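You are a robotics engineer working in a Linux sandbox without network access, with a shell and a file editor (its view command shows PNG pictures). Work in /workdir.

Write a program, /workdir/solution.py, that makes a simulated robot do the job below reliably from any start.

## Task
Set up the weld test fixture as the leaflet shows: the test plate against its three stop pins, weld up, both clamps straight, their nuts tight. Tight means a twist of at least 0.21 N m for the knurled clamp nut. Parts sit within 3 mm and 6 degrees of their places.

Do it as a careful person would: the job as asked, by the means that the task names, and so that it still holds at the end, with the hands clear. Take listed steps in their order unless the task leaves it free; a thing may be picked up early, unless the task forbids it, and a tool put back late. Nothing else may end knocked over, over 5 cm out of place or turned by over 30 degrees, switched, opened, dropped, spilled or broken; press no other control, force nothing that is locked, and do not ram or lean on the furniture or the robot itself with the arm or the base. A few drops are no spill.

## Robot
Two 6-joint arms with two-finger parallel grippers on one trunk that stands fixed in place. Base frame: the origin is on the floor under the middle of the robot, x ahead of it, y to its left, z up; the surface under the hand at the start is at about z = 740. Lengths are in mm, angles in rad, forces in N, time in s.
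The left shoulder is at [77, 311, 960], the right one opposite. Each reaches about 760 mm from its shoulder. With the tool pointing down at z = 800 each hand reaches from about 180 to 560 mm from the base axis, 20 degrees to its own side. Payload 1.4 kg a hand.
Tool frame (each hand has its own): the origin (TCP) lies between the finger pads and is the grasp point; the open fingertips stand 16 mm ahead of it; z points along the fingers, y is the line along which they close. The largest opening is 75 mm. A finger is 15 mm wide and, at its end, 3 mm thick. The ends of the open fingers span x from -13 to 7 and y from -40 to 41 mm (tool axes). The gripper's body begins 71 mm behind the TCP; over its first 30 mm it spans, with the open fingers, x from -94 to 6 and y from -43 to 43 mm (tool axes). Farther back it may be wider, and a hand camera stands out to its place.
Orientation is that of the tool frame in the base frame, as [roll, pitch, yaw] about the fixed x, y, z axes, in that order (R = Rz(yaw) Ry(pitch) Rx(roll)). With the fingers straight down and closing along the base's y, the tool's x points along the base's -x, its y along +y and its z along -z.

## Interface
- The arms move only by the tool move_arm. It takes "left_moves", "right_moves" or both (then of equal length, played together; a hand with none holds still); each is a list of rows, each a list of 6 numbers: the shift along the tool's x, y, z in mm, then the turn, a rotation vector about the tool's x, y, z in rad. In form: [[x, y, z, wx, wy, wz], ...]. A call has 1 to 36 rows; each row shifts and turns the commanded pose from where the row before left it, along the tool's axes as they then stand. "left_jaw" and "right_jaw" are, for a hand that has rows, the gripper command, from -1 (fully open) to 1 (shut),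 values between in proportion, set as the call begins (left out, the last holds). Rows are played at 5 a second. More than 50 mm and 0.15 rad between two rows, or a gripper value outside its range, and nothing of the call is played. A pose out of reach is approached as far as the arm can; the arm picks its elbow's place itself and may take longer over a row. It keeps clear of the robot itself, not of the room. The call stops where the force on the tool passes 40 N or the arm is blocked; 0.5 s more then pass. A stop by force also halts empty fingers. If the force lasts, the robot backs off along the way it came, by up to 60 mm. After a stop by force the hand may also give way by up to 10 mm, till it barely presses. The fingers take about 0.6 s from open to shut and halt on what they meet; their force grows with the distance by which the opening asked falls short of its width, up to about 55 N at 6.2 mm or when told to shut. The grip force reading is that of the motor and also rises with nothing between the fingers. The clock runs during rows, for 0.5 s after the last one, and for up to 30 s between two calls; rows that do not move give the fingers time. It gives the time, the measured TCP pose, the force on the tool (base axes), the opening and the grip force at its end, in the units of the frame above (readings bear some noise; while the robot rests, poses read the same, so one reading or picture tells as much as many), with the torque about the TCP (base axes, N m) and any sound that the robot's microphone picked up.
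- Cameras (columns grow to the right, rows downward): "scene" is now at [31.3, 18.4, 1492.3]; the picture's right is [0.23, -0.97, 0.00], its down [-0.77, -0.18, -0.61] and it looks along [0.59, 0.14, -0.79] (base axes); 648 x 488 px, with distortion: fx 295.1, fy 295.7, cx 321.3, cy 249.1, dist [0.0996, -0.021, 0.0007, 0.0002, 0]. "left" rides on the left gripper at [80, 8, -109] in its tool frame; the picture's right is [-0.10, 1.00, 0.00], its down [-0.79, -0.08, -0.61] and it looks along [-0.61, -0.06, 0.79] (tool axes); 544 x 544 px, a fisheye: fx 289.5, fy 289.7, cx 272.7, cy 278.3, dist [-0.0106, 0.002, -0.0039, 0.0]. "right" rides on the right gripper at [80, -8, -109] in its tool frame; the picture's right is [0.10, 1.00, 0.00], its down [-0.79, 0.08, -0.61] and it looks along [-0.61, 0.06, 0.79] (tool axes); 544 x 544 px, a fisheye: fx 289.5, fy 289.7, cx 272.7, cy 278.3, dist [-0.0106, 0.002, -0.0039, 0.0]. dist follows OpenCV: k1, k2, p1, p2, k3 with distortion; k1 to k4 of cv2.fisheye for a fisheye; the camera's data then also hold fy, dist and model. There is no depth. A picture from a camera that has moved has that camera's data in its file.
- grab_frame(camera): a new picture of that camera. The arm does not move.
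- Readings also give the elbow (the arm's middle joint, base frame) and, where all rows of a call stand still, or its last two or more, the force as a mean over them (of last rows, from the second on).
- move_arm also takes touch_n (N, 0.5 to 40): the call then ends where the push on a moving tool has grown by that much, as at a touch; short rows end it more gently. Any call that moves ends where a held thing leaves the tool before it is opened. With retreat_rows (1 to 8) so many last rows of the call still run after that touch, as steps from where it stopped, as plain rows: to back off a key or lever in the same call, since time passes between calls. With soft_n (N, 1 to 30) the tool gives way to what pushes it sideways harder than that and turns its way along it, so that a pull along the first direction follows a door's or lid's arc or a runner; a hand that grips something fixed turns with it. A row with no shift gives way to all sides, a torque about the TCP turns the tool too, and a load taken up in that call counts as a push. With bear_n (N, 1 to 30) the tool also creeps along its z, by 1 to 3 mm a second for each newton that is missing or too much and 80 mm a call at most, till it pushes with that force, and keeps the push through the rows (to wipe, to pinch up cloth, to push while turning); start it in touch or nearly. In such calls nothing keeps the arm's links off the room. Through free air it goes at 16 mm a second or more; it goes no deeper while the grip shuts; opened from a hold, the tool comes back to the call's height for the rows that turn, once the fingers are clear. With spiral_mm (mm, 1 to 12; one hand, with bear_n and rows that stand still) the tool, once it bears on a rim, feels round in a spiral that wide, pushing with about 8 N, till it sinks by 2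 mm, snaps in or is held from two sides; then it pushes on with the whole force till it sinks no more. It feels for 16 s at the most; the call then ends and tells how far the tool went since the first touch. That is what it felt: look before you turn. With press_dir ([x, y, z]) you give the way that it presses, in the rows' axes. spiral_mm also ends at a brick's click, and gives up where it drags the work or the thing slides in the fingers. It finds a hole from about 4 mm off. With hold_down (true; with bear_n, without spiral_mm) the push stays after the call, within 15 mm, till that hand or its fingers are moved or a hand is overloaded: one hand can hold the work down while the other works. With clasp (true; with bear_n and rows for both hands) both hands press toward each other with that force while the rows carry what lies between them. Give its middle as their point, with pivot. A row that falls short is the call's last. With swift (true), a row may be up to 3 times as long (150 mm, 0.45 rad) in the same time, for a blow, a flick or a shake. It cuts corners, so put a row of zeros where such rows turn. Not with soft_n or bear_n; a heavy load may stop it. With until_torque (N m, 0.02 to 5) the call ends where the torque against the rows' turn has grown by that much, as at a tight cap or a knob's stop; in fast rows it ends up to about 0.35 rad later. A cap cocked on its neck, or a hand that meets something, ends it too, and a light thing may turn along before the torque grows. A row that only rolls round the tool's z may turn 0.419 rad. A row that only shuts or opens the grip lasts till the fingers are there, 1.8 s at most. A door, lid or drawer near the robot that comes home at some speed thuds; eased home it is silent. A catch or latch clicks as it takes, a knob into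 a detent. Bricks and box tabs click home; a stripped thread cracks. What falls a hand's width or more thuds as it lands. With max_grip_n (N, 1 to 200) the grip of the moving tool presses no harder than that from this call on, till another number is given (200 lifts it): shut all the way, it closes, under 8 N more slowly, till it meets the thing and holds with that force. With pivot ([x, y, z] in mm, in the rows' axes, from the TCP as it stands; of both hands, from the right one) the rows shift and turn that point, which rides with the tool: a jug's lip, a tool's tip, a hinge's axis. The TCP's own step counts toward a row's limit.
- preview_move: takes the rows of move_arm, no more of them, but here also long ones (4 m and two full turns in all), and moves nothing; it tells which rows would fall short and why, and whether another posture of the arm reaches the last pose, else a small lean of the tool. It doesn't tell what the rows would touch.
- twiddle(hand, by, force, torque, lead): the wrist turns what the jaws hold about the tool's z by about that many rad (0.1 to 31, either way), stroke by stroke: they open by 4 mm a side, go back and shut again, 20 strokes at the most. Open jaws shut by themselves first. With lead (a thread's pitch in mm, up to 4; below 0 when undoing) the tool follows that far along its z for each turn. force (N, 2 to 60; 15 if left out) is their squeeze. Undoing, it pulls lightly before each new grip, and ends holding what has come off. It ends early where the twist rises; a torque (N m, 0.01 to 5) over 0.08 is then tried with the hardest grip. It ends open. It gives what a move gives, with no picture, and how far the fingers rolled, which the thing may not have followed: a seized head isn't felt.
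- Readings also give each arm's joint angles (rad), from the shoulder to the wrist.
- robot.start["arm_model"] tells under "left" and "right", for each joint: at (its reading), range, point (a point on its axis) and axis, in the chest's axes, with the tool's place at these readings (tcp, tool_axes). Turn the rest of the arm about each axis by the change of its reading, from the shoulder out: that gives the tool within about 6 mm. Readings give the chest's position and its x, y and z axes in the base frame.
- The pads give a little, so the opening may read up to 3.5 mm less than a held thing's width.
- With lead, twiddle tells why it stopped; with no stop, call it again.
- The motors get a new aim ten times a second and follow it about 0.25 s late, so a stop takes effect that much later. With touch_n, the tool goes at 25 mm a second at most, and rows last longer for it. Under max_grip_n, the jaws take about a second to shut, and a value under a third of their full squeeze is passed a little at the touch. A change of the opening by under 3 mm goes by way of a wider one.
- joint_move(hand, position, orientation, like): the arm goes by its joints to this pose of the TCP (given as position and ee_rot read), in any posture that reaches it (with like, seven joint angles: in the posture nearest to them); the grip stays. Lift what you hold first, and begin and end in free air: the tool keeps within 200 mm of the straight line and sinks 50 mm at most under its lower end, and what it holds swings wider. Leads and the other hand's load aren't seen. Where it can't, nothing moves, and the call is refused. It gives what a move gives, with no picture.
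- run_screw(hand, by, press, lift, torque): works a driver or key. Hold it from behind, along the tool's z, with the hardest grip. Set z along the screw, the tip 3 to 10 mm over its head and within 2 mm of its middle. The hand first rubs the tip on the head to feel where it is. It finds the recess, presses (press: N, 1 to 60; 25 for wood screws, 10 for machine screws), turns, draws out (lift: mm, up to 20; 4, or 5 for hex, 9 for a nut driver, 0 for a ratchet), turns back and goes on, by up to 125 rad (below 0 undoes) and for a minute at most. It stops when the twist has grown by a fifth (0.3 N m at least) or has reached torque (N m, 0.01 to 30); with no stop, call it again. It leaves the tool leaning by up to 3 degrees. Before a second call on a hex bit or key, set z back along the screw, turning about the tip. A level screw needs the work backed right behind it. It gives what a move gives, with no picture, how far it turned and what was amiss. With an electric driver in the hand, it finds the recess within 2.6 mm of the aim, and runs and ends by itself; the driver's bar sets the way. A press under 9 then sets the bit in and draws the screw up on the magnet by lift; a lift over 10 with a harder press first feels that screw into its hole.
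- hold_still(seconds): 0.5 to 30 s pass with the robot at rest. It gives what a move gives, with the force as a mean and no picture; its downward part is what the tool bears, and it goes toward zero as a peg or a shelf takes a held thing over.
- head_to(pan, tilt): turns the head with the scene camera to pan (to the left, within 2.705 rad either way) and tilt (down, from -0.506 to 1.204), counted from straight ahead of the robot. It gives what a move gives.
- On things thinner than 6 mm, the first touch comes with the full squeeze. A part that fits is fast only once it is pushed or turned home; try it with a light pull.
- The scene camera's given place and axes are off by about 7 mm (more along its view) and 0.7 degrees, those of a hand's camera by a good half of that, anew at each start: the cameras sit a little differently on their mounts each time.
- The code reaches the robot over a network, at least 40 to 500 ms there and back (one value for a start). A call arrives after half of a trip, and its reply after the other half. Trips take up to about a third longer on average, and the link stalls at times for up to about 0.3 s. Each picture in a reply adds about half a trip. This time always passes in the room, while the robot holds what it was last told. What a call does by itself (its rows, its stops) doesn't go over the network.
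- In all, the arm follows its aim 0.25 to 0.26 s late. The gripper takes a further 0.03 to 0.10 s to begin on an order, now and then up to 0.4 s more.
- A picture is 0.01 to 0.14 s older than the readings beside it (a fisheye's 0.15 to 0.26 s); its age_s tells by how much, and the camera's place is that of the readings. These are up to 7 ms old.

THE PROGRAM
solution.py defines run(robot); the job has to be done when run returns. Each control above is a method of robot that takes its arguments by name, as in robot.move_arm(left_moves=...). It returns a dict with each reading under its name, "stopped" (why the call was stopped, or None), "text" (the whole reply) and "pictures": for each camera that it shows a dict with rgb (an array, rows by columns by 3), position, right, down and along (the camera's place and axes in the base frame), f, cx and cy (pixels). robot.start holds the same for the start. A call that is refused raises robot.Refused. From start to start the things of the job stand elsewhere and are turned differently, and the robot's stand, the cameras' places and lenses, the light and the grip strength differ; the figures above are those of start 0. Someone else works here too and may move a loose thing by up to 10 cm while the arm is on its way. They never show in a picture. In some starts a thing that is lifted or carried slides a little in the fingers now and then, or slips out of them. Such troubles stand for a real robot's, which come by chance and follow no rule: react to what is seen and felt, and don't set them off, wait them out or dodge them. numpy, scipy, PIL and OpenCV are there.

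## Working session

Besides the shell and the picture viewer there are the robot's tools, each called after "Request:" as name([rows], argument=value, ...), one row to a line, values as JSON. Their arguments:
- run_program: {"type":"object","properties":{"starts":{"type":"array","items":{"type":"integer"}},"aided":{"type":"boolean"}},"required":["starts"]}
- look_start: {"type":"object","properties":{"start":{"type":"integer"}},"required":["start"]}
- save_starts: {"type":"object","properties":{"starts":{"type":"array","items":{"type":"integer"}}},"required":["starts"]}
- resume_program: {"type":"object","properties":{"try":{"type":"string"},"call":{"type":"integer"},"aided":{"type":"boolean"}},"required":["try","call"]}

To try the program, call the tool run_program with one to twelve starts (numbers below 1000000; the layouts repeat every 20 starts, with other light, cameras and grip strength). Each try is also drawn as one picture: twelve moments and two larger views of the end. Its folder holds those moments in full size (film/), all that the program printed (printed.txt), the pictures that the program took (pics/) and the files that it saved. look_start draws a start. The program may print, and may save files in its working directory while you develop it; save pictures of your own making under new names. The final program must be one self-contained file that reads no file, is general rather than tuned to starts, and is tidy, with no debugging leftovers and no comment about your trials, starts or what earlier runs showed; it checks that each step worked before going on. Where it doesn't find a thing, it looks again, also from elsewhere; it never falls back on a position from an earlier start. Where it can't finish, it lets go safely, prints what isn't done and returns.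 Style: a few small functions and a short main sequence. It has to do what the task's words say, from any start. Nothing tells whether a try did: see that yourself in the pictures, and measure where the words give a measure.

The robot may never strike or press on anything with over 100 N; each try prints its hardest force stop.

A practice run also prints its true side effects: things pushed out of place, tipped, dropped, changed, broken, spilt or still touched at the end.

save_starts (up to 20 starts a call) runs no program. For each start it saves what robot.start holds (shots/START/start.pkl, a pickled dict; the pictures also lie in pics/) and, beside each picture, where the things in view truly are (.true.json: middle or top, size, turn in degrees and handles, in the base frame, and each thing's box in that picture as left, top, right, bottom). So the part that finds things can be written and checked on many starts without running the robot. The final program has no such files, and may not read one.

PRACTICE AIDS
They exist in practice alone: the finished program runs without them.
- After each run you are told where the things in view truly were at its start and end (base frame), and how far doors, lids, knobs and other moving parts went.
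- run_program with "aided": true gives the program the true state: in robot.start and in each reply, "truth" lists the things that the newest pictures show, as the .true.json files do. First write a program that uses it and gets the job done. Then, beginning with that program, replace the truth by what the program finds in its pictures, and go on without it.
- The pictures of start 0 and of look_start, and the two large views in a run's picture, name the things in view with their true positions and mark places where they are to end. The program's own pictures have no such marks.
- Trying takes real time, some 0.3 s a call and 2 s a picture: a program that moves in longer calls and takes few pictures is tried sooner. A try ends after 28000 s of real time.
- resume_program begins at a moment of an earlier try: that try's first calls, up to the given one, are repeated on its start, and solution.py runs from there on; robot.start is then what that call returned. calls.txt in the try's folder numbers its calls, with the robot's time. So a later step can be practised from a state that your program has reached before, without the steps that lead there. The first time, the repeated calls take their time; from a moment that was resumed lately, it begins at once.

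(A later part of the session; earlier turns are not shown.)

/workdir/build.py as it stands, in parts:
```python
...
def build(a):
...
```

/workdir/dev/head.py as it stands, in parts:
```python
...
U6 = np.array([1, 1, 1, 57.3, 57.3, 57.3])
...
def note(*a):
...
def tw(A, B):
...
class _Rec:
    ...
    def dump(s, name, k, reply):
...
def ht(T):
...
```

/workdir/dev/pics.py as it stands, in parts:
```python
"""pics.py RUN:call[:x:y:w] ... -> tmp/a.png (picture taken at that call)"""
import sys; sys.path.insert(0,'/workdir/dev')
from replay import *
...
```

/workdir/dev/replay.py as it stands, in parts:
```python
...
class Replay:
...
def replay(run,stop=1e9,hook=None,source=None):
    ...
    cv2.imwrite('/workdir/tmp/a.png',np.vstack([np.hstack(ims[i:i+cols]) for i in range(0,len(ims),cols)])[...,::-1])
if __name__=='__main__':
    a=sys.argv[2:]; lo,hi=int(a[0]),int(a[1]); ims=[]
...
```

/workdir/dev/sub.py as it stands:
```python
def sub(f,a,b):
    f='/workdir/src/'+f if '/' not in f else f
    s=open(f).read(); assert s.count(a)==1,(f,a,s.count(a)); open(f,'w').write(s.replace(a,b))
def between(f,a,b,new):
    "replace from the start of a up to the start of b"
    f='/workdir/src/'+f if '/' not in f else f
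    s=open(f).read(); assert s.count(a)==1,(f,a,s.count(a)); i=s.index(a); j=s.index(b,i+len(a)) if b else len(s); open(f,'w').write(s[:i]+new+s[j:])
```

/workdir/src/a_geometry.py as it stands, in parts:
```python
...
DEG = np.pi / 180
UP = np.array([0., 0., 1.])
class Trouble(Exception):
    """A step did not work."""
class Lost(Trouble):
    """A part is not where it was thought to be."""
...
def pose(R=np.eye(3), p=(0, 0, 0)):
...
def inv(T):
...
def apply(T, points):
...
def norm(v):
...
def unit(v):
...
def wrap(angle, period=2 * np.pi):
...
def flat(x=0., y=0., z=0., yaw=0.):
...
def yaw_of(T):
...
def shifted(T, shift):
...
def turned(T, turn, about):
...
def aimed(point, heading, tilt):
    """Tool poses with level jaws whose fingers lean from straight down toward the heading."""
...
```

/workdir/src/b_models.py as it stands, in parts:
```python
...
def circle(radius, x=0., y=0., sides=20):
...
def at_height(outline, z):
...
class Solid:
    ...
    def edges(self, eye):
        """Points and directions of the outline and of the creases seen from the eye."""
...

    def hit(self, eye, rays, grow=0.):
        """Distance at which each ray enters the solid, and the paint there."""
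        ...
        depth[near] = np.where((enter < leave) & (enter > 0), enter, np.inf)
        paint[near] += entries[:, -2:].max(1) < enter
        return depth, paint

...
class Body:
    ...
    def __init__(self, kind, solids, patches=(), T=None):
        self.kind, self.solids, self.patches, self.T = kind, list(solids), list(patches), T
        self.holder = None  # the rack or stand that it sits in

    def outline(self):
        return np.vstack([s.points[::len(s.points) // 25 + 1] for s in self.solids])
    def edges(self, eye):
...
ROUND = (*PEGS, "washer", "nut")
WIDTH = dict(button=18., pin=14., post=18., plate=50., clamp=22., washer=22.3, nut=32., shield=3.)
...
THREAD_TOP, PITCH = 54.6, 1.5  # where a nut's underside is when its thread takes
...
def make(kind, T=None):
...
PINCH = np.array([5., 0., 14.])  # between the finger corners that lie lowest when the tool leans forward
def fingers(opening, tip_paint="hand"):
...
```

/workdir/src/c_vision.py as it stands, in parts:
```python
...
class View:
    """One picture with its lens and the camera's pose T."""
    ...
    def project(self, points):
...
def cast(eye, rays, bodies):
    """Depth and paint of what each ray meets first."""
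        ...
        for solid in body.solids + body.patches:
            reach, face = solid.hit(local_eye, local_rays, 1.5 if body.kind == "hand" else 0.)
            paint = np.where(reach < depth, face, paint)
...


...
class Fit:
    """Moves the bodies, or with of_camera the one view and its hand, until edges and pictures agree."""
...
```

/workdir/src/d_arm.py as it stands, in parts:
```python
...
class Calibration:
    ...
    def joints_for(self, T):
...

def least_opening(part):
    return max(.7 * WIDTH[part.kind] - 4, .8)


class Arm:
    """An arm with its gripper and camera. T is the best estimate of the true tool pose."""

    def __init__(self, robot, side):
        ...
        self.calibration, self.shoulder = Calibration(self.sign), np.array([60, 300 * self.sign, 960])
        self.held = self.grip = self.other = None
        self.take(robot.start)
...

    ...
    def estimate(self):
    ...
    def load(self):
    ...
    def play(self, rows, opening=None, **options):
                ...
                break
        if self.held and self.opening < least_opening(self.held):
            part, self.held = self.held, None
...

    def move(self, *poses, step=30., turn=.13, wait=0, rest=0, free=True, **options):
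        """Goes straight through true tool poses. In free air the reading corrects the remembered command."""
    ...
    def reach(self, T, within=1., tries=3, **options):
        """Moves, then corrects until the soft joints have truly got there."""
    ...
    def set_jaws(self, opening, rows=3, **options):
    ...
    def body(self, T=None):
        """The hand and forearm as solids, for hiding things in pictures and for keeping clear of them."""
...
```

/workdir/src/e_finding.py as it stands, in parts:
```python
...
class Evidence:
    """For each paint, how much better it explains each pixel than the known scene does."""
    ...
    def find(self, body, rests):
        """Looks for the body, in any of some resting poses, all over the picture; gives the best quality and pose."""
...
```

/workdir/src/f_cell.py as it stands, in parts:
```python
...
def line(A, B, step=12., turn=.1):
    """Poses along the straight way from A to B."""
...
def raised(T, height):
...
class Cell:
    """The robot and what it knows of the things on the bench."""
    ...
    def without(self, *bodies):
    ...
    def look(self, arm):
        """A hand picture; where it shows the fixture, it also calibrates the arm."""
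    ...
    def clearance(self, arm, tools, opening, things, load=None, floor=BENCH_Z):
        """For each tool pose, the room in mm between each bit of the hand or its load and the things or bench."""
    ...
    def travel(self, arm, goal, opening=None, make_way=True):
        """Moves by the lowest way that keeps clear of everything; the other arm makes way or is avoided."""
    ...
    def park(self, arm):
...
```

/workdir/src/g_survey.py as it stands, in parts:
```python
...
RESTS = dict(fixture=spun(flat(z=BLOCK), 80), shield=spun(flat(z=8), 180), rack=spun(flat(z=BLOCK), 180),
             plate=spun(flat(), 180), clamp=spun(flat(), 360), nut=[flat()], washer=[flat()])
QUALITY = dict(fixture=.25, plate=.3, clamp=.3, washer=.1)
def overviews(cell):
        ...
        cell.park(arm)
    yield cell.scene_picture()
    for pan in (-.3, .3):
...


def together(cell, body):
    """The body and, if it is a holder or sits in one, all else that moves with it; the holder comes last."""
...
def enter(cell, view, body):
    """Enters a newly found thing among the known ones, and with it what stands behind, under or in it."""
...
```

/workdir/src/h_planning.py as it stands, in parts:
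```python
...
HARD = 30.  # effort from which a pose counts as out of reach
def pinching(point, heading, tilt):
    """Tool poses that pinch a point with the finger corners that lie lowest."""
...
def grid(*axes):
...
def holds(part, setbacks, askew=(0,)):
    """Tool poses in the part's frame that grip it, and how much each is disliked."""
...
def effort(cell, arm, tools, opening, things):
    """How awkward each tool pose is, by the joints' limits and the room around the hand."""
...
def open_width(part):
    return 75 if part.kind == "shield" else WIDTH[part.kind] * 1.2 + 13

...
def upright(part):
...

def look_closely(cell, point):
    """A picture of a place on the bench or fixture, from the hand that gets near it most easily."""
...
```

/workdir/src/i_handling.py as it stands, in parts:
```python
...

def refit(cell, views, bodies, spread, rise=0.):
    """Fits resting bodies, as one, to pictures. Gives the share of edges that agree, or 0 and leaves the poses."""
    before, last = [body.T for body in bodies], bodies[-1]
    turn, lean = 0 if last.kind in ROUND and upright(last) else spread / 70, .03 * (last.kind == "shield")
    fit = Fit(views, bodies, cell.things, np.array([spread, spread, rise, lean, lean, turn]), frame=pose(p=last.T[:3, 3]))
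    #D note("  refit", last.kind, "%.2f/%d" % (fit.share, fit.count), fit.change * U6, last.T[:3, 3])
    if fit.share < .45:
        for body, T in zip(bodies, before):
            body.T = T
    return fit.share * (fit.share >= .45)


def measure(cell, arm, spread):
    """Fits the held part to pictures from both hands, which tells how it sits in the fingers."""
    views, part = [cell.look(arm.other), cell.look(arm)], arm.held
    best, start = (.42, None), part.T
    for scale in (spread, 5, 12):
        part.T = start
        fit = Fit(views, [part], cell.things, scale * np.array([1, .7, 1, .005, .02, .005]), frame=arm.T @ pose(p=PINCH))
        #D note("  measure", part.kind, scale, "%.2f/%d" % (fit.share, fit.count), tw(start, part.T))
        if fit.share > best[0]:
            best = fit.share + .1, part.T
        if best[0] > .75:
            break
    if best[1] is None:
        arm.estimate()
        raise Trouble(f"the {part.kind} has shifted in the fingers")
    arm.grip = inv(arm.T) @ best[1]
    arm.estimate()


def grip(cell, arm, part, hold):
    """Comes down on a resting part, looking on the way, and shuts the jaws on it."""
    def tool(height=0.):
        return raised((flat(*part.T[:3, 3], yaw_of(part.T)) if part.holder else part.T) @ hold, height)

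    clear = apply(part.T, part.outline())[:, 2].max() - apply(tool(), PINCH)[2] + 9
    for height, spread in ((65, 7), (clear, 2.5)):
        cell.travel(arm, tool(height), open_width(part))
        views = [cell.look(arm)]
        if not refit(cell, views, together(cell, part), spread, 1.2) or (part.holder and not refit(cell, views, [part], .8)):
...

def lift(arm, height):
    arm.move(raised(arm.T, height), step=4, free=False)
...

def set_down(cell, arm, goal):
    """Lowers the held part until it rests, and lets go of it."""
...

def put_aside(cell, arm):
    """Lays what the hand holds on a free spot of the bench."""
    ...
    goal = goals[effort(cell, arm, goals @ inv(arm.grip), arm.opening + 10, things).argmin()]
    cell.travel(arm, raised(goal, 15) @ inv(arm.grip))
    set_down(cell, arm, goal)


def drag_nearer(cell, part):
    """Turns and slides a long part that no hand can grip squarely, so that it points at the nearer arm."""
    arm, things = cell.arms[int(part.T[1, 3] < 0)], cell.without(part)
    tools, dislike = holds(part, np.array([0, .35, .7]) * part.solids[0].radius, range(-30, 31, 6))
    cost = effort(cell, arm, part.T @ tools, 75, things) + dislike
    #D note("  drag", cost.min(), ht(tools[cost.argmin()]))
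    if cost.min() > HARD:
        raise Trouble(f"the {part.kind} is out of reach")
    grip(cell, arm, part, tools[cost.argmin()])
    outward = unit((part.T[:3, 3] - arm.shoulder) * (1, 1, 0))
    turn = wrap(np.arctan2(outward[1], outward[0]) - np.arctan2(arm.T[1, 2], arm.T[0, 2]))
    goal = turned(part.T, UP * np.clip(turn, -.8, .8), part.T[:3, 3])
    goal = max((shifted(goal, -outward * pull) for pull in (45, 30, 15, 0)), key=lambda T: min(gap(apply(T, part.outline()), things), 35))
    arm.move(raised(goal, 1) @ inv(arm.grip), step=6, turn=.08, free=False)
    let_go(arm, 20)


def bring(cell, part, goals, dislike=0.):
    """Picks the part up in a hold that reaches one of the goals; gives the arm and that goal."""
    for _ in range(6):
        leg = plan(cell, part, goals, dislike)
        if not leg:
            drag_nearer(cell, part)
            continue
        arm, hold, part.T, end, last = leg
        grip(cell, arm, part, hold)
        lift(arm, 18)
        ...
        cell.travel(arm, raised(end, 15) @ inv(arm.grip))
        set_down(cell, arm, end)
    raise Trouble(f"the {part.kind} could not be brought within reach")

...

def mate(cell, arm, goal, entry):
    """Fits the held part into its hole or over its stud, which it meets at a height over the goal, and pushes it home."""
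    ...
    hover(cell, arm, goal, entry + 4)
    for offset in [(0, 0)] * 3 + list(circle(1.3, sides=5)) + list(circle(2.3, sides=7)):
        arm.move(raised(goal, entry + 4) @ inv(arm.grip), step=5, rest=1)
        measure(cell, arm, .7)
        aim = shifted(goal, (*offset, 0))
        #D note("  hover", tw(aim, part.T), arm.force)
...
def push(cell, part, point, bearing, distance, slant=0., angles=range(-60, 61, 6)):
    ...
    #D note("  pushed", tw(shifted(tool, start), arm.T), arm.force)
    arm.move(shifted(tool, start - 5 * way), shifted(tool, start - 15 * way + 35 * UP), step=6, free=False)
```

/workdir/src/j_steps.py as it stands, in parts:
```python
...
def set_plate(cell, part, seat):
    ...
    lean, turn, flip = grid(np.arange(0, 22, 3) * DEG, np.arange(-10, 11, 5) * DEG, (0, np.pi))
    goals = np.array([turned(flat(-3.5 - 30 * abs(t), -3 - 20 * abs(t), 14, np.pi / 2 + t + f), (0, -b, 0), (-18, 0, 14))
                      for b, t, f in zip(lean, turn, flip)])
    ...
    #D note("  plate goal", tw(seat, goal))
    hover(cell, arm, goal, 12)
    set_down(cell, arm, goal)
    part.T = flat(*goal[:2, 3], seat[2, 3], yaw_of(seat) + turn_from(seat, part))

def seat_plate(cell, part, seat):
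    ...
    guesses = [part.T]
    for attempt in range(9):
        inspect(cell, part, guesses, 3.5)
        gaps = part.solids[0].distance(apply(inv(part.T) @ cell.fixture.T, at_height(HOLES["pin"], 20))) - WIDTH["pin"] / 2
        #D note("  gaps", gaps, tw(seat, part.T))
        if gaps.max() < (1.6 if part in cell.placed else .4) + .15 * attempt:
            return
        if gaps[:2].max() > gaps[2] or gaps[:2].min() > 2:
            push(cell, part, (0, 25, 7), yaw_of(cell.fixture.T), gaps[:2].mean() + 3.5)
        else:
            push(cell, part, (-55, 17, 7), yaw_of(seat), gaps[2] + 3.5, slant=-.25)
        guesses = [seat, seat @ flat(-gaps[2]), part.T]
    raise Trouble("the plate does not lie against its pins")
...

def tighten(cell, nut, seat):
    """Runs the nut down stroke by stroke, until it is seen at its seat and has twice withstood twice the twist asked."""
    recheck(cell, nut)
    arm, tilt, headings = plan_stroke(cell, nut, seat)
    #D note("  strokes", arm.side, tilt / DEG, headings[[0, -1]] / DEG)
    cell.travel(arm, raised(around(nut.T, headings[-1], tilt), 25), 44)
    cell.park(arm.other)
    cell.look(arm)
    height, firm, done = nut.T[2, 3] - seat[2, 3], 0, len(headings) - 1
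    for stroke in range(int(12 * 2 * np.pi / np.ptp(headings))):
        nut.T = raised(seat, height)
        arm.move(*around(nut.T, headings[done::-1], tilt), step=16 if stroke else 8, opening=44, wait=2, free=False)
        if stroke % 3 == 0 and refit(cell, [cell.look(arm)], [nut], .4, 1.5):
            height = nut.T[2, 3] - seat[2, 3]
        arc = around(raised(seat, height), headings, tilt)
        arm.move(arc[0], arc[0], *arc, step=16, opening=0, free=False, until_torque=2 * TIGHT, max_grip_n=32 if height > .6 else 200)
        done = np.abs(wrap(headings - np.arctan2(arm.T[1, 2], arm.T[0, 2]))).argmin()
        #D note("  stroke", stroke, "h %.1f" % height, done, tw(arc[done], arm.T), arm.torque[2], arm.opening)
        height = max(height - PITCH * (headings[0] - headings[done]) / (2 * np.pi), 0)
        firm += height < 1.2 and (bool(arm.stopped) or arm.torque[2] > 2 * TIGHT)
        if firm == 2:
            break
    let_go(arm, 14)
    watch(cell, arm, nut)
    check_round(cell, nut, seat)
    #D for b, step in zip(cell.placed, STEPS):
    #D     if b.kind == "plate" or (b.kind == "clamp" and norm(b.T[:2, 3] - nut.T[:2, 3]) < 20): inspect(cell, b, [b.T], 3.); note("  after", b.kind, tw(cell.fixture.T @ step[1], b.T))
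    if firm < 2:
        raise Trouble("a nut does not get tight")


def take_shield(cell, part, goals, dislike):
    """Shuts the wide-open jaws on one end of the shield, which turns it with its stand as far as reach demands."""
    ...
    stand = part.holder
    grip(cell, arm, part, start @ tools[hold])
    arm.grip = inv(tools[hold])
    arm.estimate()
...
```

```bash
cd /workdir && for r in 009_start0 010_start6 010_start7 010_start19; do echo == $r; a=$(grep -m1 "STEP shield" runs/$r/log.txt | cut -d' ' -f1); ./lg $r $a 2000 | grep -E "straddle|uprighted|ends|push|lean|seen|plan" | cut -c1-130; done
```

```text
== 009_start0
760   shield plan 1.9970233684843435 8.359066874164164 turn -13.0 [ 666 -300  806] h61 t69 [654 -15 826] h80 t72
774   lean [ -0.    0.    0.    0.1 -28.   -0. ]
787      seen [-72.9   0.2  -3.   77.   -0.7   0.2]
791      seen [-76.3   0.1  -2.8  73.6  -0.5   1.4]
795      seen [-76.2   1.   -1.4  73.8   0.6  -1.1]
799      seen [-76.2   0.9  -1.4  73.8   0.8  -1.4]
802   uprighted [ 0.3  0.9  2.   0.2 -0.5  0.5] [ 5.2  1.5 -1.1]
809   ends [-75.5  -0.5  -1.3  74.5  -1.   -2.3] [ 0.7 -0.5 -1.8 -0.4 -4.9 -0.2]
== 010_start6
848   shield plan 6.753303339742157 3.9093906479347322 turn -29.000000000000004 [ 641 -346  806] h62 t72 [628 -47 832] h87 t72
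862   lean [ -0.   -0.   13.    0.1 -12.   -0. ]
879      seen [-76.5   0.4  -0.5  73.5   1.2  -1.9]
879   straddle 1.9958499352744212 [641 -47 825] h85 t77
881   uprighted [-0.4  0.4  0.6  0.3 -0.   0.3] [ 8.3 -0.4 -1.9]
888   ends [-75.2  -0.   -1.1  74.8  -0.2  -1. ] [ 0.1 -0.2 -1.1  0.1 -4.5 -0.1]
888   straddle 2.0752261028646073 [641 -47 825] h85 t77
901   ends [-74.9  -0.3  -1.   75.1  -0.1  -0.8] [ 0.2  0.1 -0.9  0.1 -4.4  0.1]
901   straddle 2.0835450434794334 [641 -47 825] h83 t77
913   ends [-75.   -0.2  -0.8  75.   -0.2  -0.7] [ 0.2  0.  -0.8  0.1 -4.8 -0. ]
913   straddle 1.9874188550984417 [641 -47 825] h85 t77
924   ends [-75.1   0.2  -0.6  74.9  -0.2  -0.9] [-0.  -0.1 -0.8 -0.1  1.6 -0.2]
928   push stand right 41.1 mm cost 0.8 [-9  2 -5] h-12 t45
938   pushed [ 38.8 -13.7  -2.   -0.    0.3   0. ] [-6.   0.8  1.8]
== 010_start7
801   shield plan 2.565812339899381 3.123339891079243 turn -9.0 [ 611 -321  806] h69 t66 [629 -45 832] h86 t66
812   shield plan 2.6459120601056396 3.1915429597284986 turn -11.0 [ 611 -319  805] h68 t66 [629 -45 832] h86 t66
824   lean [-0.   0.  13.  -0.1 -8.  -0. ]
841      seen [-76.   -0.4  -5.3  74.    1.1  -5.4]
841   straddle 1.9815583216462498 [638 -45 825] h84 t71
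843   uprighted [-0.3  0.6 -2.4  0.1 -0.   0.1] [ 6.5  0.  -1.2]
850   ends [-75.   -0.6  -1.   75.   -0.8  -0.7] [ 0.7  0.  -0.8  0.1 -5.1 -0.1]
850   straddle 1.9753315289249886 [638 -45 825] h84 t71
863   ends [-75.    0.4  -0.4  75.    0.4   0.1] [-0.4  0.  -0.1  0.2  3.2  0. ]
863   straddle 1.974946633109729 [638 -45 825] h84 t71
874   ends [-74.8   0.5  -0.8  75.2   0.5  -0.1] [-0.5  0.2 -0.4  0.3  4.2  0. ]
874   straddle 1.9828607039403654 [638 -45 825] h84 t71
886   ends [-74.8   0.4  -0.8  75.2   0.6  -0.3] [-0.5  0.2 -0.5  0.2 -1.1  0.1]
== 010_start19
917   shield plan 6.834641575807391 6.3153538755486265 turn 29.000000000000004 [ 666 -209  806] h-54 t75 [657   0 829] h84 t76
929   lean [  0.   -0.   13.   -0.1 -22.   -0. ]
946      seen [-75.1  -1.9  -2.6  74.8  -0.   -3.2]
946   straddle 3.406036549749614 [681   0 825] h72 t77
948   uprighted [ 0.1  0.2  1.1  0.2 -0.5  0.4] [-12.   -2.4   1.8]
955   ends [-75.7  -0.   -1.5  74.3  -0.6  -2.6] [ 0.3 -0.7 -2.1 -0.4 -4.6 -0.2]
955   straddle 3.5028688703161337 [681   0 825] h72 t77
968   ends [-74.9   1.   -1.3  75.1   0.5  -0.9] [-0.7  0.1 -1.1  0.2  5.1 -0.2]
968   straddle 3.4677425713805086 [681   0 825] h72 t77
980   ends [-74.9   0.5  -0.9  75.1   0.5  -0.9] [-0.5  0.1 -0.9  0.   5.  -0. ]
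980   straddle 3.4778639536966844 [681   0 825] h72 t77
993   ends [-74.6   0.4  -0.8  75.4   0.3  -0.8] [-0.3  0.4 -0.8  0.   4.8 -0. ]
997   push stand right 41.7 mm cost 0.8 [-9 -3 -5] h12 t45
1007   pushed [38.3 17.9  1.6 -0.3  0.4  0.1] [-5.9 -0.2  1.1]
```

```bash
cd /workdir && cp -r src old/src_010 && cat tmp/tfind.py && cat dev/fake.py | head -70
```

```text
import sys,pickle,time,json,glob
for f in sorted(glob.glob('src/[a-e]_*.py')): exec(open(f).read())
np.set_printoptions(suppress=True,precision=1,linewidth=170)
for st in map(int,sys.argv[1:]):
    d=pickle.load(open(f'shots/{st}/start.pkl','rb')); r=type('r',(),dict(start=d)); A=[Arm(r,s) for s in ('left','right')]
    if st==0:
        for a in A: print((inverse(a.reading,a.sign)[0]-np.array(d[a.side+'_joint angles'])[[0,1,3,4,5,6]])*1000,twist_between(a.reading,a.T))
    v=View(d['pictures']['scene']); v.hands=[a.body() for a in A]; tr=json.load(open(f'shots/{st}/pics/000_scene.true.json'))['things']
    scene=[]; t0=time.time(); s=''
    for kind,rests in [('fixture',[flat(z=BLOCK,yaw=a*DEG) for a in range(-30,31,10)]),('shield',[flat(z=8,yaw=a*DEG) for a in range(0,180,10)]),('rack',[flat(z=BLOCK,yaw=a*DEG) for a in range(0,180,10)]),('plate',[flat(yaw=a*DEG) for a in range(0,180,10)])]+[('clamp',[flat(yaw=a*DEG) for a in range(0,360,10)])]*2+[('nut',[flat()])]*2+[('washer',[flat()])]*2:
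        b=make(kind); q=Evidence(v,scene).find(b,rests)
        if b.T is None: s+=f' {kind[:2]} none'; continue
        e=min([np.hypot(*(b.T[:2,3]-t['centre'][:2])) for t in tr if t['name'].endswith(kind)] or [-1])
        s+=f' {kind[:2]} {q:.2f}'+(f'/{e:.0f}' if e>=0 else str(b.T[:2,3].astype(int)))
        if q>.1: scene.append(b)
        if kind=='shield': scene.append(make('stand',shifted(b.T,14*UP)))
        if kind=='rack':
            ev=Evidence(v,scene); 
            for h in RACK_HOLES:
                g={k:ev.match(make(k,b.T@flat(*h)),2)[1] for k in PEGS}; k=max(g,key=g.get); s+=k[1]+'%d'%(g[k]*10); scene.append(make(k,b.T@flat(*h)))
    print(st,s,'%.0fs'%(time.time()-t0))
"""A kinematic stand-in robot that renders the models; only for catching code errors before a real try."""
import sys,pickle,json,copy,time
sys.path.insert(0,'/workdir'); import build
st=int(sys.argv[1]); exec(build.build(['dev']+sys.argv[2:])); _D.update(replay=True,logname='/workdir/tmp/fake.log')
src=open('/workdir/tmp/pal.py').read(); exec(src[src.index('KIND='):src.index("if __name__")])
FX={0:(611,43),2:(560,-10),9:(620,-10),13:(602,52)}
class Fake:
    class Refused(Exception): pass
    def __init__(s):
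        s.start=pickle.load(open(f'/workdir/shots/{st}/start.pkl','rb')); s.A={k:Arm(s,k) for k in ('left','right')}; s.B=truth_bodies(st)+[make('leaflet',flat(FX[st][0]+190,0,740)),make('fixture',flat(*FX[st],762))]
    def reply(s):
        r=dict(stopped=None,text='',pictures={},time=0)
        for k,a in s.A.items(): r.update({k+'_position':a.T[:3,3].tolist(),k+'_ee_rot':Rotation.from_matrix(a.T[:3,:3]).as_euler('xyz'),k+'_ft_force':[0,0,0.],k+'_ft_torque':[0,0,0.5],k+'_grip_width':a.opening})
        return r
    def head_to(s,**k): return s.reply()
    hold_still=head_to
    def snap(s,b):
        for kind,place,*_ in STEPS:
            seat=s.B[-1].T@place
            if b and kind==b.kind and norm(seat[:3,3]-b.T[:3,3])<20: b.T=seat if kind!='clamp' else seat@flat(yaw=.045)
    def move_arm(s,**k):
        for side,a in s.A.items():
            if side+'_jaw' in k:
                w=(1-k[side+'_jaw'])*37.5; s.snap(a.held); a.held=None; a.opening=w
                for b in s.B:
                    if b.kind=='shield' and w==0 and norm(b.T[:3,3]-a.T[:3,3])<120: b.T=a.T@inv(pinching(SHIELD_GRIP,0,np.arccos(-a.T[2,2])))
                    if b.kind in WIDTH and WIDTH[b.kind]>w and b.solids[0].distance(apply(inv(b.T)@a.T,PINCH))<0: a.held=b; a.grip=inv(a.T)@b.T; a.opening=WIDTH[b.kind]
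            for r in k.get(side+'_moves',[]):
                assert norm(r[:3])<=50 and norm(r[3:])<=.15; a.T=nudged(a.T,np.array(r))
            if a.held: a.held.T=a.T@a.grip
        return s.reply()
    def grab_frame(s,camera):
        p=dict(s.start['pictures'][camera]); v=View(p)
        if camera!='scene':
            v.T=s.A[camera].T@s.A[camera].mount; p.update(position=v.T[:3,3],right=v.T[:3,0],down=v.T[:3,1],along=v.T[:3,2])
        h,w=v.rgb.shape[:2]; px=np.stack(np.mgrid[:h,:w][::-1],-1).reshape(-1,2); H=[a.body() for a in s.A.values()]
        for b in H: b.kind='h'
        p['rgb']=cv2.GaussianBlur(PALETTE[cast(v.eye,v.rays(px),s.B+H)[1]].reshape(h,w,3),(0,0),.7).astype(np.uint8)
        return dict(pictures={camera:p})
_run(Fake())
```

```bash
cd /workdir && cat > tmp/e1.py <<'EOF'
import sys; sys.path.insert(0,'dev')
from sub import *
sub('b_models.py','''    def hit(self, eye, rays, grow=0.):''','''    def hit(self, eye, rays, up, grow):''')
sub('b_models.py','''        paint[near] += entries[:, -2:].max(1) < enter
''','''        paint[near] += self.normals[entries.argmax(1)] @ up < .8
''')
sub('c_vision.py','''solid.hit(local_eye, local_rays, 1.5 if body.kind == "hand" else 0.)''','''solid.hit(local_eye, local_rays, body.T[2, :3], 1.5 * (body.kind == "hand"))''')
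EOF
python3 tmp/e1.py
cat > tmp/tfind.py <<'EOF'
import sys,pickle,time,json,glob
for f in sorted(glob.glob((sys.argv[1])+'/[a-g]_*.py')): exec(open(f).read())
np.set_printoptions(suppress=True,precision=1,linewidth=170)
for st in map(int,sys.argv[2:]):
    d=pickle.load(open(f'shots/{st}/start.pkl','rb')); r=type('r',(),dict(start=d)); cell=Cell(r)
    v=View(d['pictures']['scene']); v.hands=[a.body() for a in cell.arms]; tr=json.load(open(f'shots/{st}/pics/000_scene.true.json'))['things']
    t0=time.time(); s=''
    for kind in 'fixture shield rack plate clamp clamp nut nut washer washer clamp nut washer'.split():
        b=make(kind); q,b.T=Evidence(v,cell.things).find(b,RESTS[kind])
        if b.T is None: s+=f' {kind[:1]} -'; continue
        e=min([np.hypot(*(b.T[:2,3]-t['centre'][:2])) for t in tr if t['name'].endswith(kind)] or [-1])
        s+=f' {kind[:1]}{q*100:.0f}'+(f'/{e:.0f}' if e>=0 else '')
        if q>QUALITY.get(kind,.15): enter(cell,v,b)
        if kind=='rack': s+=' '+''.join(p.kind[1] for p in cell.things[-8:])
    print(st,s,'%.0fs'%(time.time()-t0))
EOF
(python3 tmp/tfind.py src $(seq 0 9) > tmp/o1.txt & python3 tmp/tfind.py src $(seq 10 19) > tmp/o2.txt; wait; cat tmp/o1.txt tmp/o2.txt)
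```

```text
0  f44 s33/14 r27 ooiiiuuu p75/10 c70/11 c65/10 n33/14 n30/13 w24/12 w15/13 c - n - w - 24s
1  f34 s - r19 ooiiiuuu p4/480 c46/5 c - n - n - w18/68 w8/6 c - n - w8/6 20s
2  f42 s - r22 uuuuiiou p - c61/15 c - n27/18 n16/37 w2/141 w2/141 c - n0/92 w2/141 25s
3  f39 s30/8 r22 ooiiiuuu p54/26 c61/10 c58/8 n31/9 n26/7 w12/8 w8/8 c - n13/385 w8/8 31s
4  f45 s35/19 r27 uuuiiioo p64/14 c53/17 c53/17 n33/21 n28/21 w25/18 w17/19 c - n - w6/215 20s
5  f40 s33/19 r23 ooiuiuuu p - c56/12 c55/14 n26/12 n23/15 w18/11 w11/13 c - n8/509 w4/425 30s
6  f43 s33/13 r30 uuuiiioo p71/15 c70/13 c66/12 n34/12 n20/13 w20/10 w15/12 c - n - w - 26s
7  f42 s - r26 uuuiiioo p77/17 c54/16 c - n22/14 n11/256 w - w - c - n11/256 w - 23s
8  f29 s - r26 ooiiiuuu p61/12 c50/15 c - n7/275 n7/275 w30/15 w3/308 c - n7/275 w3/308 28s
9  f41 s - r19 ooiiiuuu p67/8 c64/5 c - n - n - w - w - c - n - w - 18s
10  f43 s - r27 uuuiiioo p62/7 c56/2 c - n39/1 n12/263 w28/2 w6/309 c - n12/263 w6/309 24s
11  f42 s29/4 r30 uuuiiioo p66/8 c65/3 c59/4 n32/4 n29/6 w16/5 w10/6 c - n - w10/6 25s
12  f22 s - r35 uuuiuuuu p - c67/10 c - n15/319 n15/319 w12/252 w8/292 c - n15/319 w8/292 20s
13  f38 s19/8 r34 ooiiiuuu p56/20 c60/17 c59/15 n35/15 n28/15 w13/15 w11/15 c - n - w2/294 31s
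14  f47 s33/5 r27 ooiiiuuu p74/15 c61/8 c60/7 n43/7 n40/6 w27/6 w24/6 c - n - w7/194 21s
15  f34 s32/6 r21 uuiiuuuu p - c53/7 c52/8 n24/7 n16/8 w19/7 w7/7 c - n - w7/7 29s
16  f43 s - r32 uuuiiioo p47/11 c60/7 c - n3/9 n3/9 w - w - c - n3/9 w - 21s
17  f42 s34/9 r29 ooiiiuuu p61/11 c60/7 c59/6 n32/7 n27/8 w15/9 w13/10 c - n - w6/84 28s
18  f46 s - r29 uuuiiioo p74/7 c58/9 c - n10/233 n10/233 w3/318 w3/318 c - n10/233 w3/318 27s
19  f43 s33/12 r29 ooiiiuuu p63/12 c63/13 c59/13 n32/11 n10/335 w24/12 w - c - n10/335 w - 20s
```

```bash
cd /workdir && mkdir -p tmp/cases && cat > dev/cases.py <<'EOF'
"""cases.py RUN... : stores each picture's calibrated view and the scene known then. load(run) rebuilds them with the present src."""
import sys; sys.path.insert(0,'/workdir/dev')
from replay import *
import replay as _r
def extract(run):
    out={}; last={}
    pic0=_r.Replay.pic
    def pic(s,c):
        last['p']=next(p for p in s.pics if p.endswith(c+'.png')); return pic0(s,c)
    _r.Replay.pic=pic
    def hook(g):
        for name in ('look','scene_picture'):
            def w(cell,*a,f=getattr(g['Cell'],name),**k):
                v=f(cell,*a,**k)
                out[g['_D']['n']]=dict(path=last['p'],view={k:x for k,x in vars(v).items() if k not in('rgb','hands')},
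                    arms=[(a.T,a.opening,a.mount) for a in cell.arms],things=[(b.kind,b.T) for b in cell.things])
                return v
            setattr(g['Cell'],name,w)
    replay(run,hook=hook); _r.Replay.pic=pic0
    pickle.dump(out,open(f'/workdir/tmp/cases/{run}.pkl','wb'))
def load(g,run,n):
    c=pickle.load(open(f'/workdir/tmp/cases/{run}.pkl','rb'))[n]
    v=object.__new__(g['View']); vars(v).update(c['view']); v.rgb=cv2.imread(c['path'])[...,::-1].astype(np.float32)
    cell=g['Cell'](type('r',(),dict(start=pickle.load(open('/workdir/shots/0/start.pkl','rb')))))
    for a,(a.T,a.opening,a.mount) in zip(cell.arms,c['arms']): pass
    v.hands=[a.body() for a in (cell.arms[::-1] if c['path'].endswith('right.png') else cell.arms)]
    cell.things=[g['make'](k,T) for k,T in c['things']]
    cell.fixture=next((b for b in cell.things if b.kind=='fixture'),None)
    return cell,v
def source():
    import build
    g={'__name__':'sol'}; exec(build.build(['dev']),g); g['_D'].update(replay=True,logname='/workdir/tmp/case.log'); return g
def overlay(g,v,b,size=250,w=None,text=''):
    p=v.project(b.edges(v.eye)[0]); lo,hi=p.min(0),p.max(0); c=(lo+hi)/2; w=w or max((hi-lo).max()*1.7,50); sc=size/w
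    M=np.array([[sc,0,size/2-c[0]*sc],[0,sc,size/2-c[1]*sc]]); im=cv2.warpAffine((v.rgb.clip(0)/255)**.75*255,M,(size,size),flags=cv2.INTER_CUBIC).clip(0,255).astype(np.uint8)
    for q in p: cv2.circle(im,tuple(np.round((M@np.r_[q,1])*16).astype(int)),12,(255,0,255),-1,cv2.LINE_AA,4)
    im=np.ascontiguousarray(im[::-1,::-1] if v.fisheye else im); cv2.putText(im,text,(3,14),0,.45,(255,255,0),1); return im
if __name__=='__main__':
    for r in sys.argv[1:]: extract(r)
EOF
(python3 dev/cases.py 010_start4 010_start3 010_start7 > tmp/o1.txt 2>&1 & python3 dev/cases.py 010_start5 010_start1 010_start15 010_start19 > tmp/o2.txt 2>&1; wait); tail -n 2 tmp/o1.txt tmp/o2.txt; ls -la tmp/cases
```

```text
Still running in the background as job /tmp/bash_jobs.1000/41e1736bb5e5 (pid 4703).
```

```bash
cd /workdir && cat > tmp/e2.py <<'EOF'
import sys; sys.path.insert(0,'dev')
from sub import *
# ---- arm: least opening
between('d_arm.py','def least_opening(part):','class Arm:','')
sub('d_arm.py','if self.held and self.opening < least_opening(self.held):','if self.held and self.opening < self.least_opening:')
sub('d_arm.py','self.held = self.grip = self.other = None','self.held = self.grip = self.least_opening = self.other = None')

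# ---- viewpoints
between('h_planning.py','def look_closely(cell, point):',None,'''def worth(arm, T, points, things, other_eye):
    """How well the hand's camera sees the points from a tool pose: from near by, unhidden, and across another view."""
    camera = T @ arm.mount
    eye, sight = camera[:3, 3], points - camera[:3, 3]
    seen = (cast(eye, unit(sight), things + [arm.body(T)])[0] > norm(sight) - 1) & (unit(sight) @ camera[:3, 2] > .66)
    across = 1 if other_eye is None else norm(np.cross(unit(points.mean(0) - other_eye), unit(sight.mean(0))))
    return seen.mean() * min(across, .85) / max(norm(sight.mean(0)), 190)


def look_closely(cell, points, other_eye=None):
    """A picture of some points on the bench or fixture, from an easy pose of either hand."""
    back, heading, tilt = grid((0, 50, 110, 180), np.arange(-90, 91, 18) * DEG, np.arange(5, 66, 15) * DEG)
    x, y, _ = points.mean(0)
    tools = pinching(np.c_[x - back * np.cos(heading), y - back * np.sin(heading), 855 + 0 * back], heading, tilt)
    cost = np.array([effort(cell, arm, tools, 75, cell.things) + back / 100 for arm in cell.arms]).ravel()
    choices = [(cell.arms[i // len(tools)], tools[i % len(tools)], cost[i]) for i in np.argsort(cost)[:70] if cost[i] < 8]
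    if not choices:
        raise Trouble("a part lies out of reach")
    arm, tool, _ = max(choices, key=lambda c: worth(*c[:2], points, cell.things, other_eye) / (15 + c[2]))
    cell.travel(arm, tool, 75)
    return cell.look(arm)


def patch_of(point, radius):
    return at_height(circle(radius, *point[:2], 12), point[2] + 6)


def watch(cell, worker, part):
    """Brings the other hand's camera to where it sees the part across the worker's own line of sight."""
    helper, points, things = worker.other, apply(part.T, part.outline()), cell.without(part)
    target, hands = points.mean(0), [worker.body(raised(worker.T, h)) for h in (0, -50, 50)]
    bearing, dip, distance, turn, tilt = grid(np.arange(16, 101, 14) * -helper.sign * DEG, (.4, .7), (220, 270, 330, 420),
                                              (0, .4 * helper.sign), (1.15, 1.35))
    tools = aimed(target - aimed((0, 0, 0), bearing, np.pi / 2 - dip)[:, :3, 2] * distance[:, None], bearing + turn, tilt - dip)
    tools = np.concatenate([[helper.T], tools @ pose(p=-helper.mount[:3, 3])])
    fine = (helper.calibration.joints_for(tools)[1] > .03) & (cell.clearance(helper, tools, 75, things + hands).min(1) > 15)
    best = max(np.flatnonzero(fine), default=0, key=lambda i: (1 if i else 1.25) * worth(
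        helper, tools[i], points, things + hands[:1], (worker.T @ worker.mount)[:3, 3]))
    #D note("  watch", best, fine.sum())
    if best:
        cell.travel(helper, tools[best], 75, make_way=False)


''')

# ---- handling
between('i_handling.py','def refit(cell, views, bodies, spread, rise=0.):','def lift(arm, height):','''def refit(cell, views, bodies, spread, rise=0.):
    """Fits resting bodies, as one, to pictures. Gives the share of edges that agree, or 0 and leaves the poses."""
    before, last = [body.T for body in bodies], bodies[-1]
    turn = 0 if last.kind in ROUND and upright(last) else spread / 70
    lean = .03 * (last.kind == "shield" or abs(last.T[2, 2]) < .99999)
    fit = Fit(views, bodies, cell.things, np.array([spread, spread, rise, lean, lean, turn]), frame=pose(p=last.T[:3, 3]))
    #D note("  refit", last.kind, "%.2f/%d" % (fit.share, fit.count), fit.change * U6, last.T[:3, 3])
    if fit.share < .45:
        for body, T in zip(bodies, before):
            body.T = T
    return fit.share * (fit.share >= .45)


def measure(cell, arm, spread):
    """Fits the held part to pictures from both hands, which tells how it sits in the fingers."""
    views, part, pinch = [cell.look(arm.other), cell.look(arm)], arm.held, arm.T @ pose(p=PINCH)
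    best, start = (.42, None), part.T
    for scale, slide, swing in [(spread, 0, 0), *itertools.product([3], (0, 5, 10), (0, -.2, .2)), (10, 0, 0)]:
        part.T = turned(raised(start, -slide), arm.T[:3, 1] * swing, pinch[:3, 3])
        fit = Fit(views, [part], cell.things, scale * np.array([1, .7, 1, .005, .02, .005]), frame=pinch)
        if fit.share > best[0]:
            #D note("  measure", part.kind, scale, slide, swing, "%.2f/%d" % (fit.share, fit.count), tw(start, part.T))
            best = fit.share + .1, part.T
        if best[0] > .75:
            break
    if best[1] is None:
        arm.estimate()
        raise Trouble(f"the {part.kind} has shifted in the fingers")
    arm.grip = inv(arm.T) @ best[1]
    arm.estimate()


def grip(cell, arm, part, hold, opening):
    """Comes down on a resting part, looking on the way, and shuts the jaws on it."""
    def tool(height=0.):
        return raised((flat(*part.T[:3, 3], yaw_of(part.T)) if part.holder else part.T) @ hold, height)

    clear = apply(part.T, part.outline())[:, 2].max() - apply(tool(), PINCH)[2] + 9
    for height, spread in ((65, 7), (clear, 2.5)):
        cell.travel(arm, tool(height), opening)
        views = [cell.look(arm)]
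        held_fast = part.holder and refit(cell, views, together(cell, part), spread, 1.2)
        if not (refit(cell, views, [part], .8) if held_fast else refit(cell, views, [part], spread, 1.2)):
            raise Lost(part)
    arm.move(tool(clear), tool(4), step=8, rest=1)
    arm.reach(tool(), 1., 3, step=4, free=False)
    #D note("  at grasp", tw(tool(), arm.T), arm.force)
    arm.set_jaws(0)
    #D note("  closed", tw(tool(), arm.T), arm.force, arm.opening)
    if arm.opening < max(.45 * WIDTH[part.kind] - .5, .8):
        raise Lost(part)
    arm.held, arm.grip, arm.least_opening = part, inv(arm.T) @ part.T, max(.7 * arm.opening - 2, .8)
    arm.grip[1, 3] -= apply(arm.grip, part.solids[0].middle)[1] * (part.kind in ROUND)
    part.holder, part.last_rest = None, part.T


''')
sub('b_models.py','''        self.holder = None  # the rack or stand that it sits in
''','''        self.holder = None  # the rack or stand that it sits in
        self.last_rest = None  # where it was picked up
''')
between('i_handling.py','def set_down(cell, arm, goal):','def put_aside(cell, arm):','''def set_down(arm, goal):
    """Lowers the held part until it rests, and lets go of it."""
    part = arm.held
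    arm.move(raised(goal, -2) @ inv(arm.grip), step=2.5, free=False)
    #D note("  set down", tw(goal, part.T), arm.force)
    let_go(arm)
    part.T = goal


''')
sub('i_handling.py','''    cell.travel(arm, raised(goal, 15) @ inv(arm.grip))
    set_down(cell, arm, goal)''','''    cell.travel(arm, raised(goal, 15) @ inv(arm.grip))
    set_down(arm, goal)''')
between('i_handling.py','def drag_nearer(cell, part):','def bring(cell, part, goals','''def drag_nearer(cell, part):
    """Turns and slides a long part that no hand can grip squarely, so that it points at the nearer arm."""
    arm, things = cell.arms[int(part.T[1, 3] < 0)], cell.without(part)
    tools, dislike = holds(part, np.array([0, .35, .7]) * part.solids[0].radius, range(-30, 31, 6))
    cost = effort(cell, arm, part.T @ tools, 75, things) + dislike
    #D note("  drag", cost.min(), ht(tools[cost.argmin()]))
    if cost.min() > HARD:
        raise Trouble(f"the {part.kind} is out of reach")
    grip(cell, arm, part, tools[cost.argmin()], 75)
    heading = np.arctan2(-arm.T[0, 1], arm.T[1, 1])
    arm.grip = inv(arm.T) @ turned(part.T, UP * wrap(heading - yaw_of(part.T), np.pi), apply(arm.T, PINCH))
    outward = unit((part.T[:3, 3] - arm.shoulder) * (1, 1, 0))
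    turn = np.clip(wrap(np.arctan2(outward[1], outward[0]) - heading), -.8, .8)

    def way(share, pull):
        goal = shifted(turned(arm.T, UP * turn * share, part.T[:3, 3]), UP - outward * pull)
        room = cell.clearance(arm, line(arm.T, goal), arm.opening, things, arm.load(), floor=0).min(1)
        return min(room.min(), 5) + min(room[-1], 20) / 5 + 3 * share + pull / 30, goal

    arm.move(max(itertools.starmap(way, itertools.product((1, .7, .4, 0), (45, 30, 15, 0))), key=lambda w: w[0])[1],
             step=6, turn=.08, free=False)
    part.T = flat(*part.T[:2, 3], part.last_rest[2, 3], yaw_of(part.T))
    let_go(arm, 20)


''')
sub('i_handling.py','''        grip(cell, arm, part, hold)
''','''        grip(cell, arm, part, hold, open_width(part))
''')
sub('i_handling.py','''        set_down(cell, arm, end)
''','''        set_down(arm, end)
''')
sub('i_handling.py','''def mate(cell, arm, goal, entry):''','''def steady(cell, arm, goal, height):
    """Moves the held part to just over its goal, and sees where it has truly got to."""
    arm.move(raised(goal, height) @ inv(arm.grip), step=5, rest=1)
    measure(cell, arm, .7)


def mate(cell, arm, goal, entry):''')
sub('i_handling.py','''    for offset in [(0, 0)] * 3 + list(circle(1.3, sides=5)) + list(circle(2.3, sides=7)):
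        arm.move(raised(goal, entry + 4) @ inv(arm.grip), step=5, rest=1)
        measure(cell, arm, .7)
''','''    for offset in [(0, 0)] * 2 + list(circle(1.3, sides=5)) + list(circle(2.3, sides=7)):
        steady(cell, arm, goal, entry + 4)
''')
sub('i_handling.py','''    arm.move(shifted(tool, start - 5 * way), shifted(tool, start - 15 * way + 35 * UP), step=6, free=False)''',
'''    back = shifted(tool, start + aim * (stroke - way) - 5 * way)
    arm.move(back, shifted(back, 35 * UP - 10 * way), step=6, free=False)''')
sub('h_planning.py','''    return 75 if part.kind == "shield" else WIDTH[part.kind] * 1.2 + 13''','''    return WIDTH[part.kind] * 1.2 + 13''')

# ---- steps
sub('j_steps.py','flat(-3.5 - 30 * abs(t), -3 - 20 * abs(t), 14,','flat(-4.5 - 30 * abs(t), -6 - 15 * abs(t), 14,')
sub('j_steps.py','''    hover(cell, arm, goal, 12)
    set_down(cell, arm, goal)
''','''    hover(cell, arm, goal, 13)
    steady(cell, arm, goal, 13)
    set_down(arm, goal)
''')
sub('j_steps.py','''        if gaps.max() < (1.6 if part in cell.placed else .4) + .15 * attempt:
            return
        if gaps[:2].max() > gaps[2] or gaps[:2].min() > 2:
            push(cell, part, (0, 25, 7), yaw_of(cell.fixture.T), gaps[:2].mean() + 3.5)
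        else:
            push(cell, part, (-55, 17, 7), yaw_of(seat), gaps[2] + 3.5, slant=-.25)
''','''        if gaps.max() < (1.3 if part in cell.placed else .3) + .12 * attempt:
            return
        if gaps[:2].max() > gaps[2] or gaps[:2].min() > 2:
            along = np.clip(8 * (gaps[1] - gaps[0]), -20, 20)
            push(cell, part, (along + gaps[2], 25, 7), yaw_of(cell.fixture.T), np.interp(along, (-26, 26), gaps[:2]) + 2)
        else:
            push(cell, part, (-55, 17, 7), yaw_of(seat), gaps[2] + 2, slant=-.25)
''')
sub('j_steps.py','''    for attempt in range(9):
        inspect(cell, part, guesses, 3.5)''','''    for attempt in range(12):
        inspect(cell, part, guesses, 3.5)''')
between('j_steps.py','def tighten(cell, nut, seat):','def take_shield(','''def tighten(cell, nut, seat):
    """Runs the nut down stroke by stroke, until it is seen at its seat and withstands twice the twist asked."""
    recheck(cell, nut)
    arm, tilt, headings = plan_stroke(cell, nut, seat)
    #D note("  strokes", arm.side, tilt / DEG, headings[[0, -1]] / DEG)
    cell.travel(arm, raised(around(nut.T, headings[-1], tilt), 25), 44)
    cell.park(arm.other)
    cell.look(arm)
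    height, twists = nut.T[2, 3] - seat[2, 3], [0.]
    for stroke in range(int(12 * 2 * np.pi / np.ptp(headings))):
        nut.T = raised(seat, height)
        arm.move(*around(nut.T, headings[::-1], tilt), step=16 if stroke else 8, opening=44, wait=2, free=False)
        if stroke % 3 == 0 and refit(cell, [cell.look(arm)], [nut], .4, 1.5):
            height = nut.T[2, 3] - seat[2, 3]
        arc = around(raised(seat, height), headings, tilt)
        arm.move(arc[0], arc[0], *arc, step=16, opening=0, free=False, max_grip_n=32 if height > .6 else 200)
        #D note("  stroke", stroke, "h %.1f" % height, tw(arc[-1], arm.T), arm.torque[2], arm.opening)
        height = max(height - PITCH * np.ptp(headings) / (2 * np.pi), 0)
        firm = height < 1.2 and arm.torque[2] - np.median(twists) > 2 * TIGHT
        twists.append(arm.torque[2])
        if firm or arm.stopped:
            break
    let_go(arm, 14)
    watch(cell, arm, nut)
    check_round(cell, nut, seat)
    #D for b, step in zip(cell.placed, STEPS):
    #D     if b.kind == "plate" or (b.kind == "clamp" and norm(b.T[:2, 3] - nut.T[:2, 3]) < 20): inspect(cell, b, [b.T], 3.); note("  after", b.kind, tw(cell.fixture.T @ step[1], b.T))
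    if not firm:
        raise Trouble("a nut does not get tight")


''')
sub('j_steps.py','''    grip(cell, arm, part, start @ tools[hold])
''','''    grip(cell, arm, part, start @ tools[hold], 75)
''')
EOF
cat /tmp/bash_jobs.1000/41e1736bb5e5/rc; ls -la tmp/cases; for r in 010_start4 010_start6 010_start7 010_start19; do grep -E "  stroke " runs/$r/log.txt | awk '{printf "%s ", $(NF-1)}'; echo; done
```

```text
0
total 1272
drwxr-xr-x 2 agent agent   4096 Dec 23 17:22 .
drwxr-xr-x 3 agent agent   4096 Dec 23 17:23 ..
-rw-r--r-- 1 agent agent 139429 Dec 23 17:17 010_start1.pkl
-rw-r--r-- 1 agent agent 130252 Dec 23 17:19 010_start15.pkl
-rw-r--r-- 1 agent agent 267394 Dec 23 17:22 010_start19.pkl
-rw-r--r-- 1 agent agent 122752 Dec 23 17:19 010_start3.pkl
-rw-r--r-- 1 agent agent 284586 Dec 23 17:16 010_start4.pkl
-rw-r--r-- 1 agent agent  91876 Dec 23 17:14 010_start5.pkl
-rw-r--r-- 1 agent agent 245030 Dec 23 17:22 010_start7.pkl
0.1 0.08 0.06 0.01 0.09 0.1 0.04 0.08 0.05 0.09 0.04 0.07 0.09 0.07 0.05 0.13 0.6 -0.07 0.07 0.12 0.15 0.1 0.12 0.1 0.06 0.09 0.13 0.14 0.11 0.09 0.05 0.06 0.12 0.12 0.05 0.05 0.6 -0.05 
0.07 0.09 0.07 0.07 0.1 0.09 0.08 0.07 0.03 0.06 0.09 0.11 0.11 0.03 0.04 0.08 0.65 0.54 0.06 0.08 0.1 0.1 0.11 0.07 0.08 0.05 0.01 0.04 0.12 0.12 0.04 0.09 0.13 -0.03 0.1 0.12 -0.07 0.3 0.59 
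0.08 0.12 0.07 0.08 0.07 0.11 0.04 0.09 0.05 0.03 0.08 0.03 -0.06 0.06 0.09 0.07 0.71 0.38 -0.23 0.1 0.11 0.12 0.11 0.03 0.07 0.14 -0.06 0.06 0.08 0.07 0.12 0.09 0.11 0.09 0.07 0.54 0.81 
0.12 0.09 0.1 0.1 0.12 0.09 0.08 0.08 0.1 0.1 0.17 0.04 0.07 0.12 0.09 0.08 0.1 0.14 0.64 0.79 0.09 0.08 0.04 0.1 0.06 0.1 0.06 0.08 0.12 0.08 0.1 0.13 0.13 0.12 0.06 0.12 0.06 0.07 0.05 0.14 0.33 -0.15 0.39 0.39 0.33 0.26 0.47 
```

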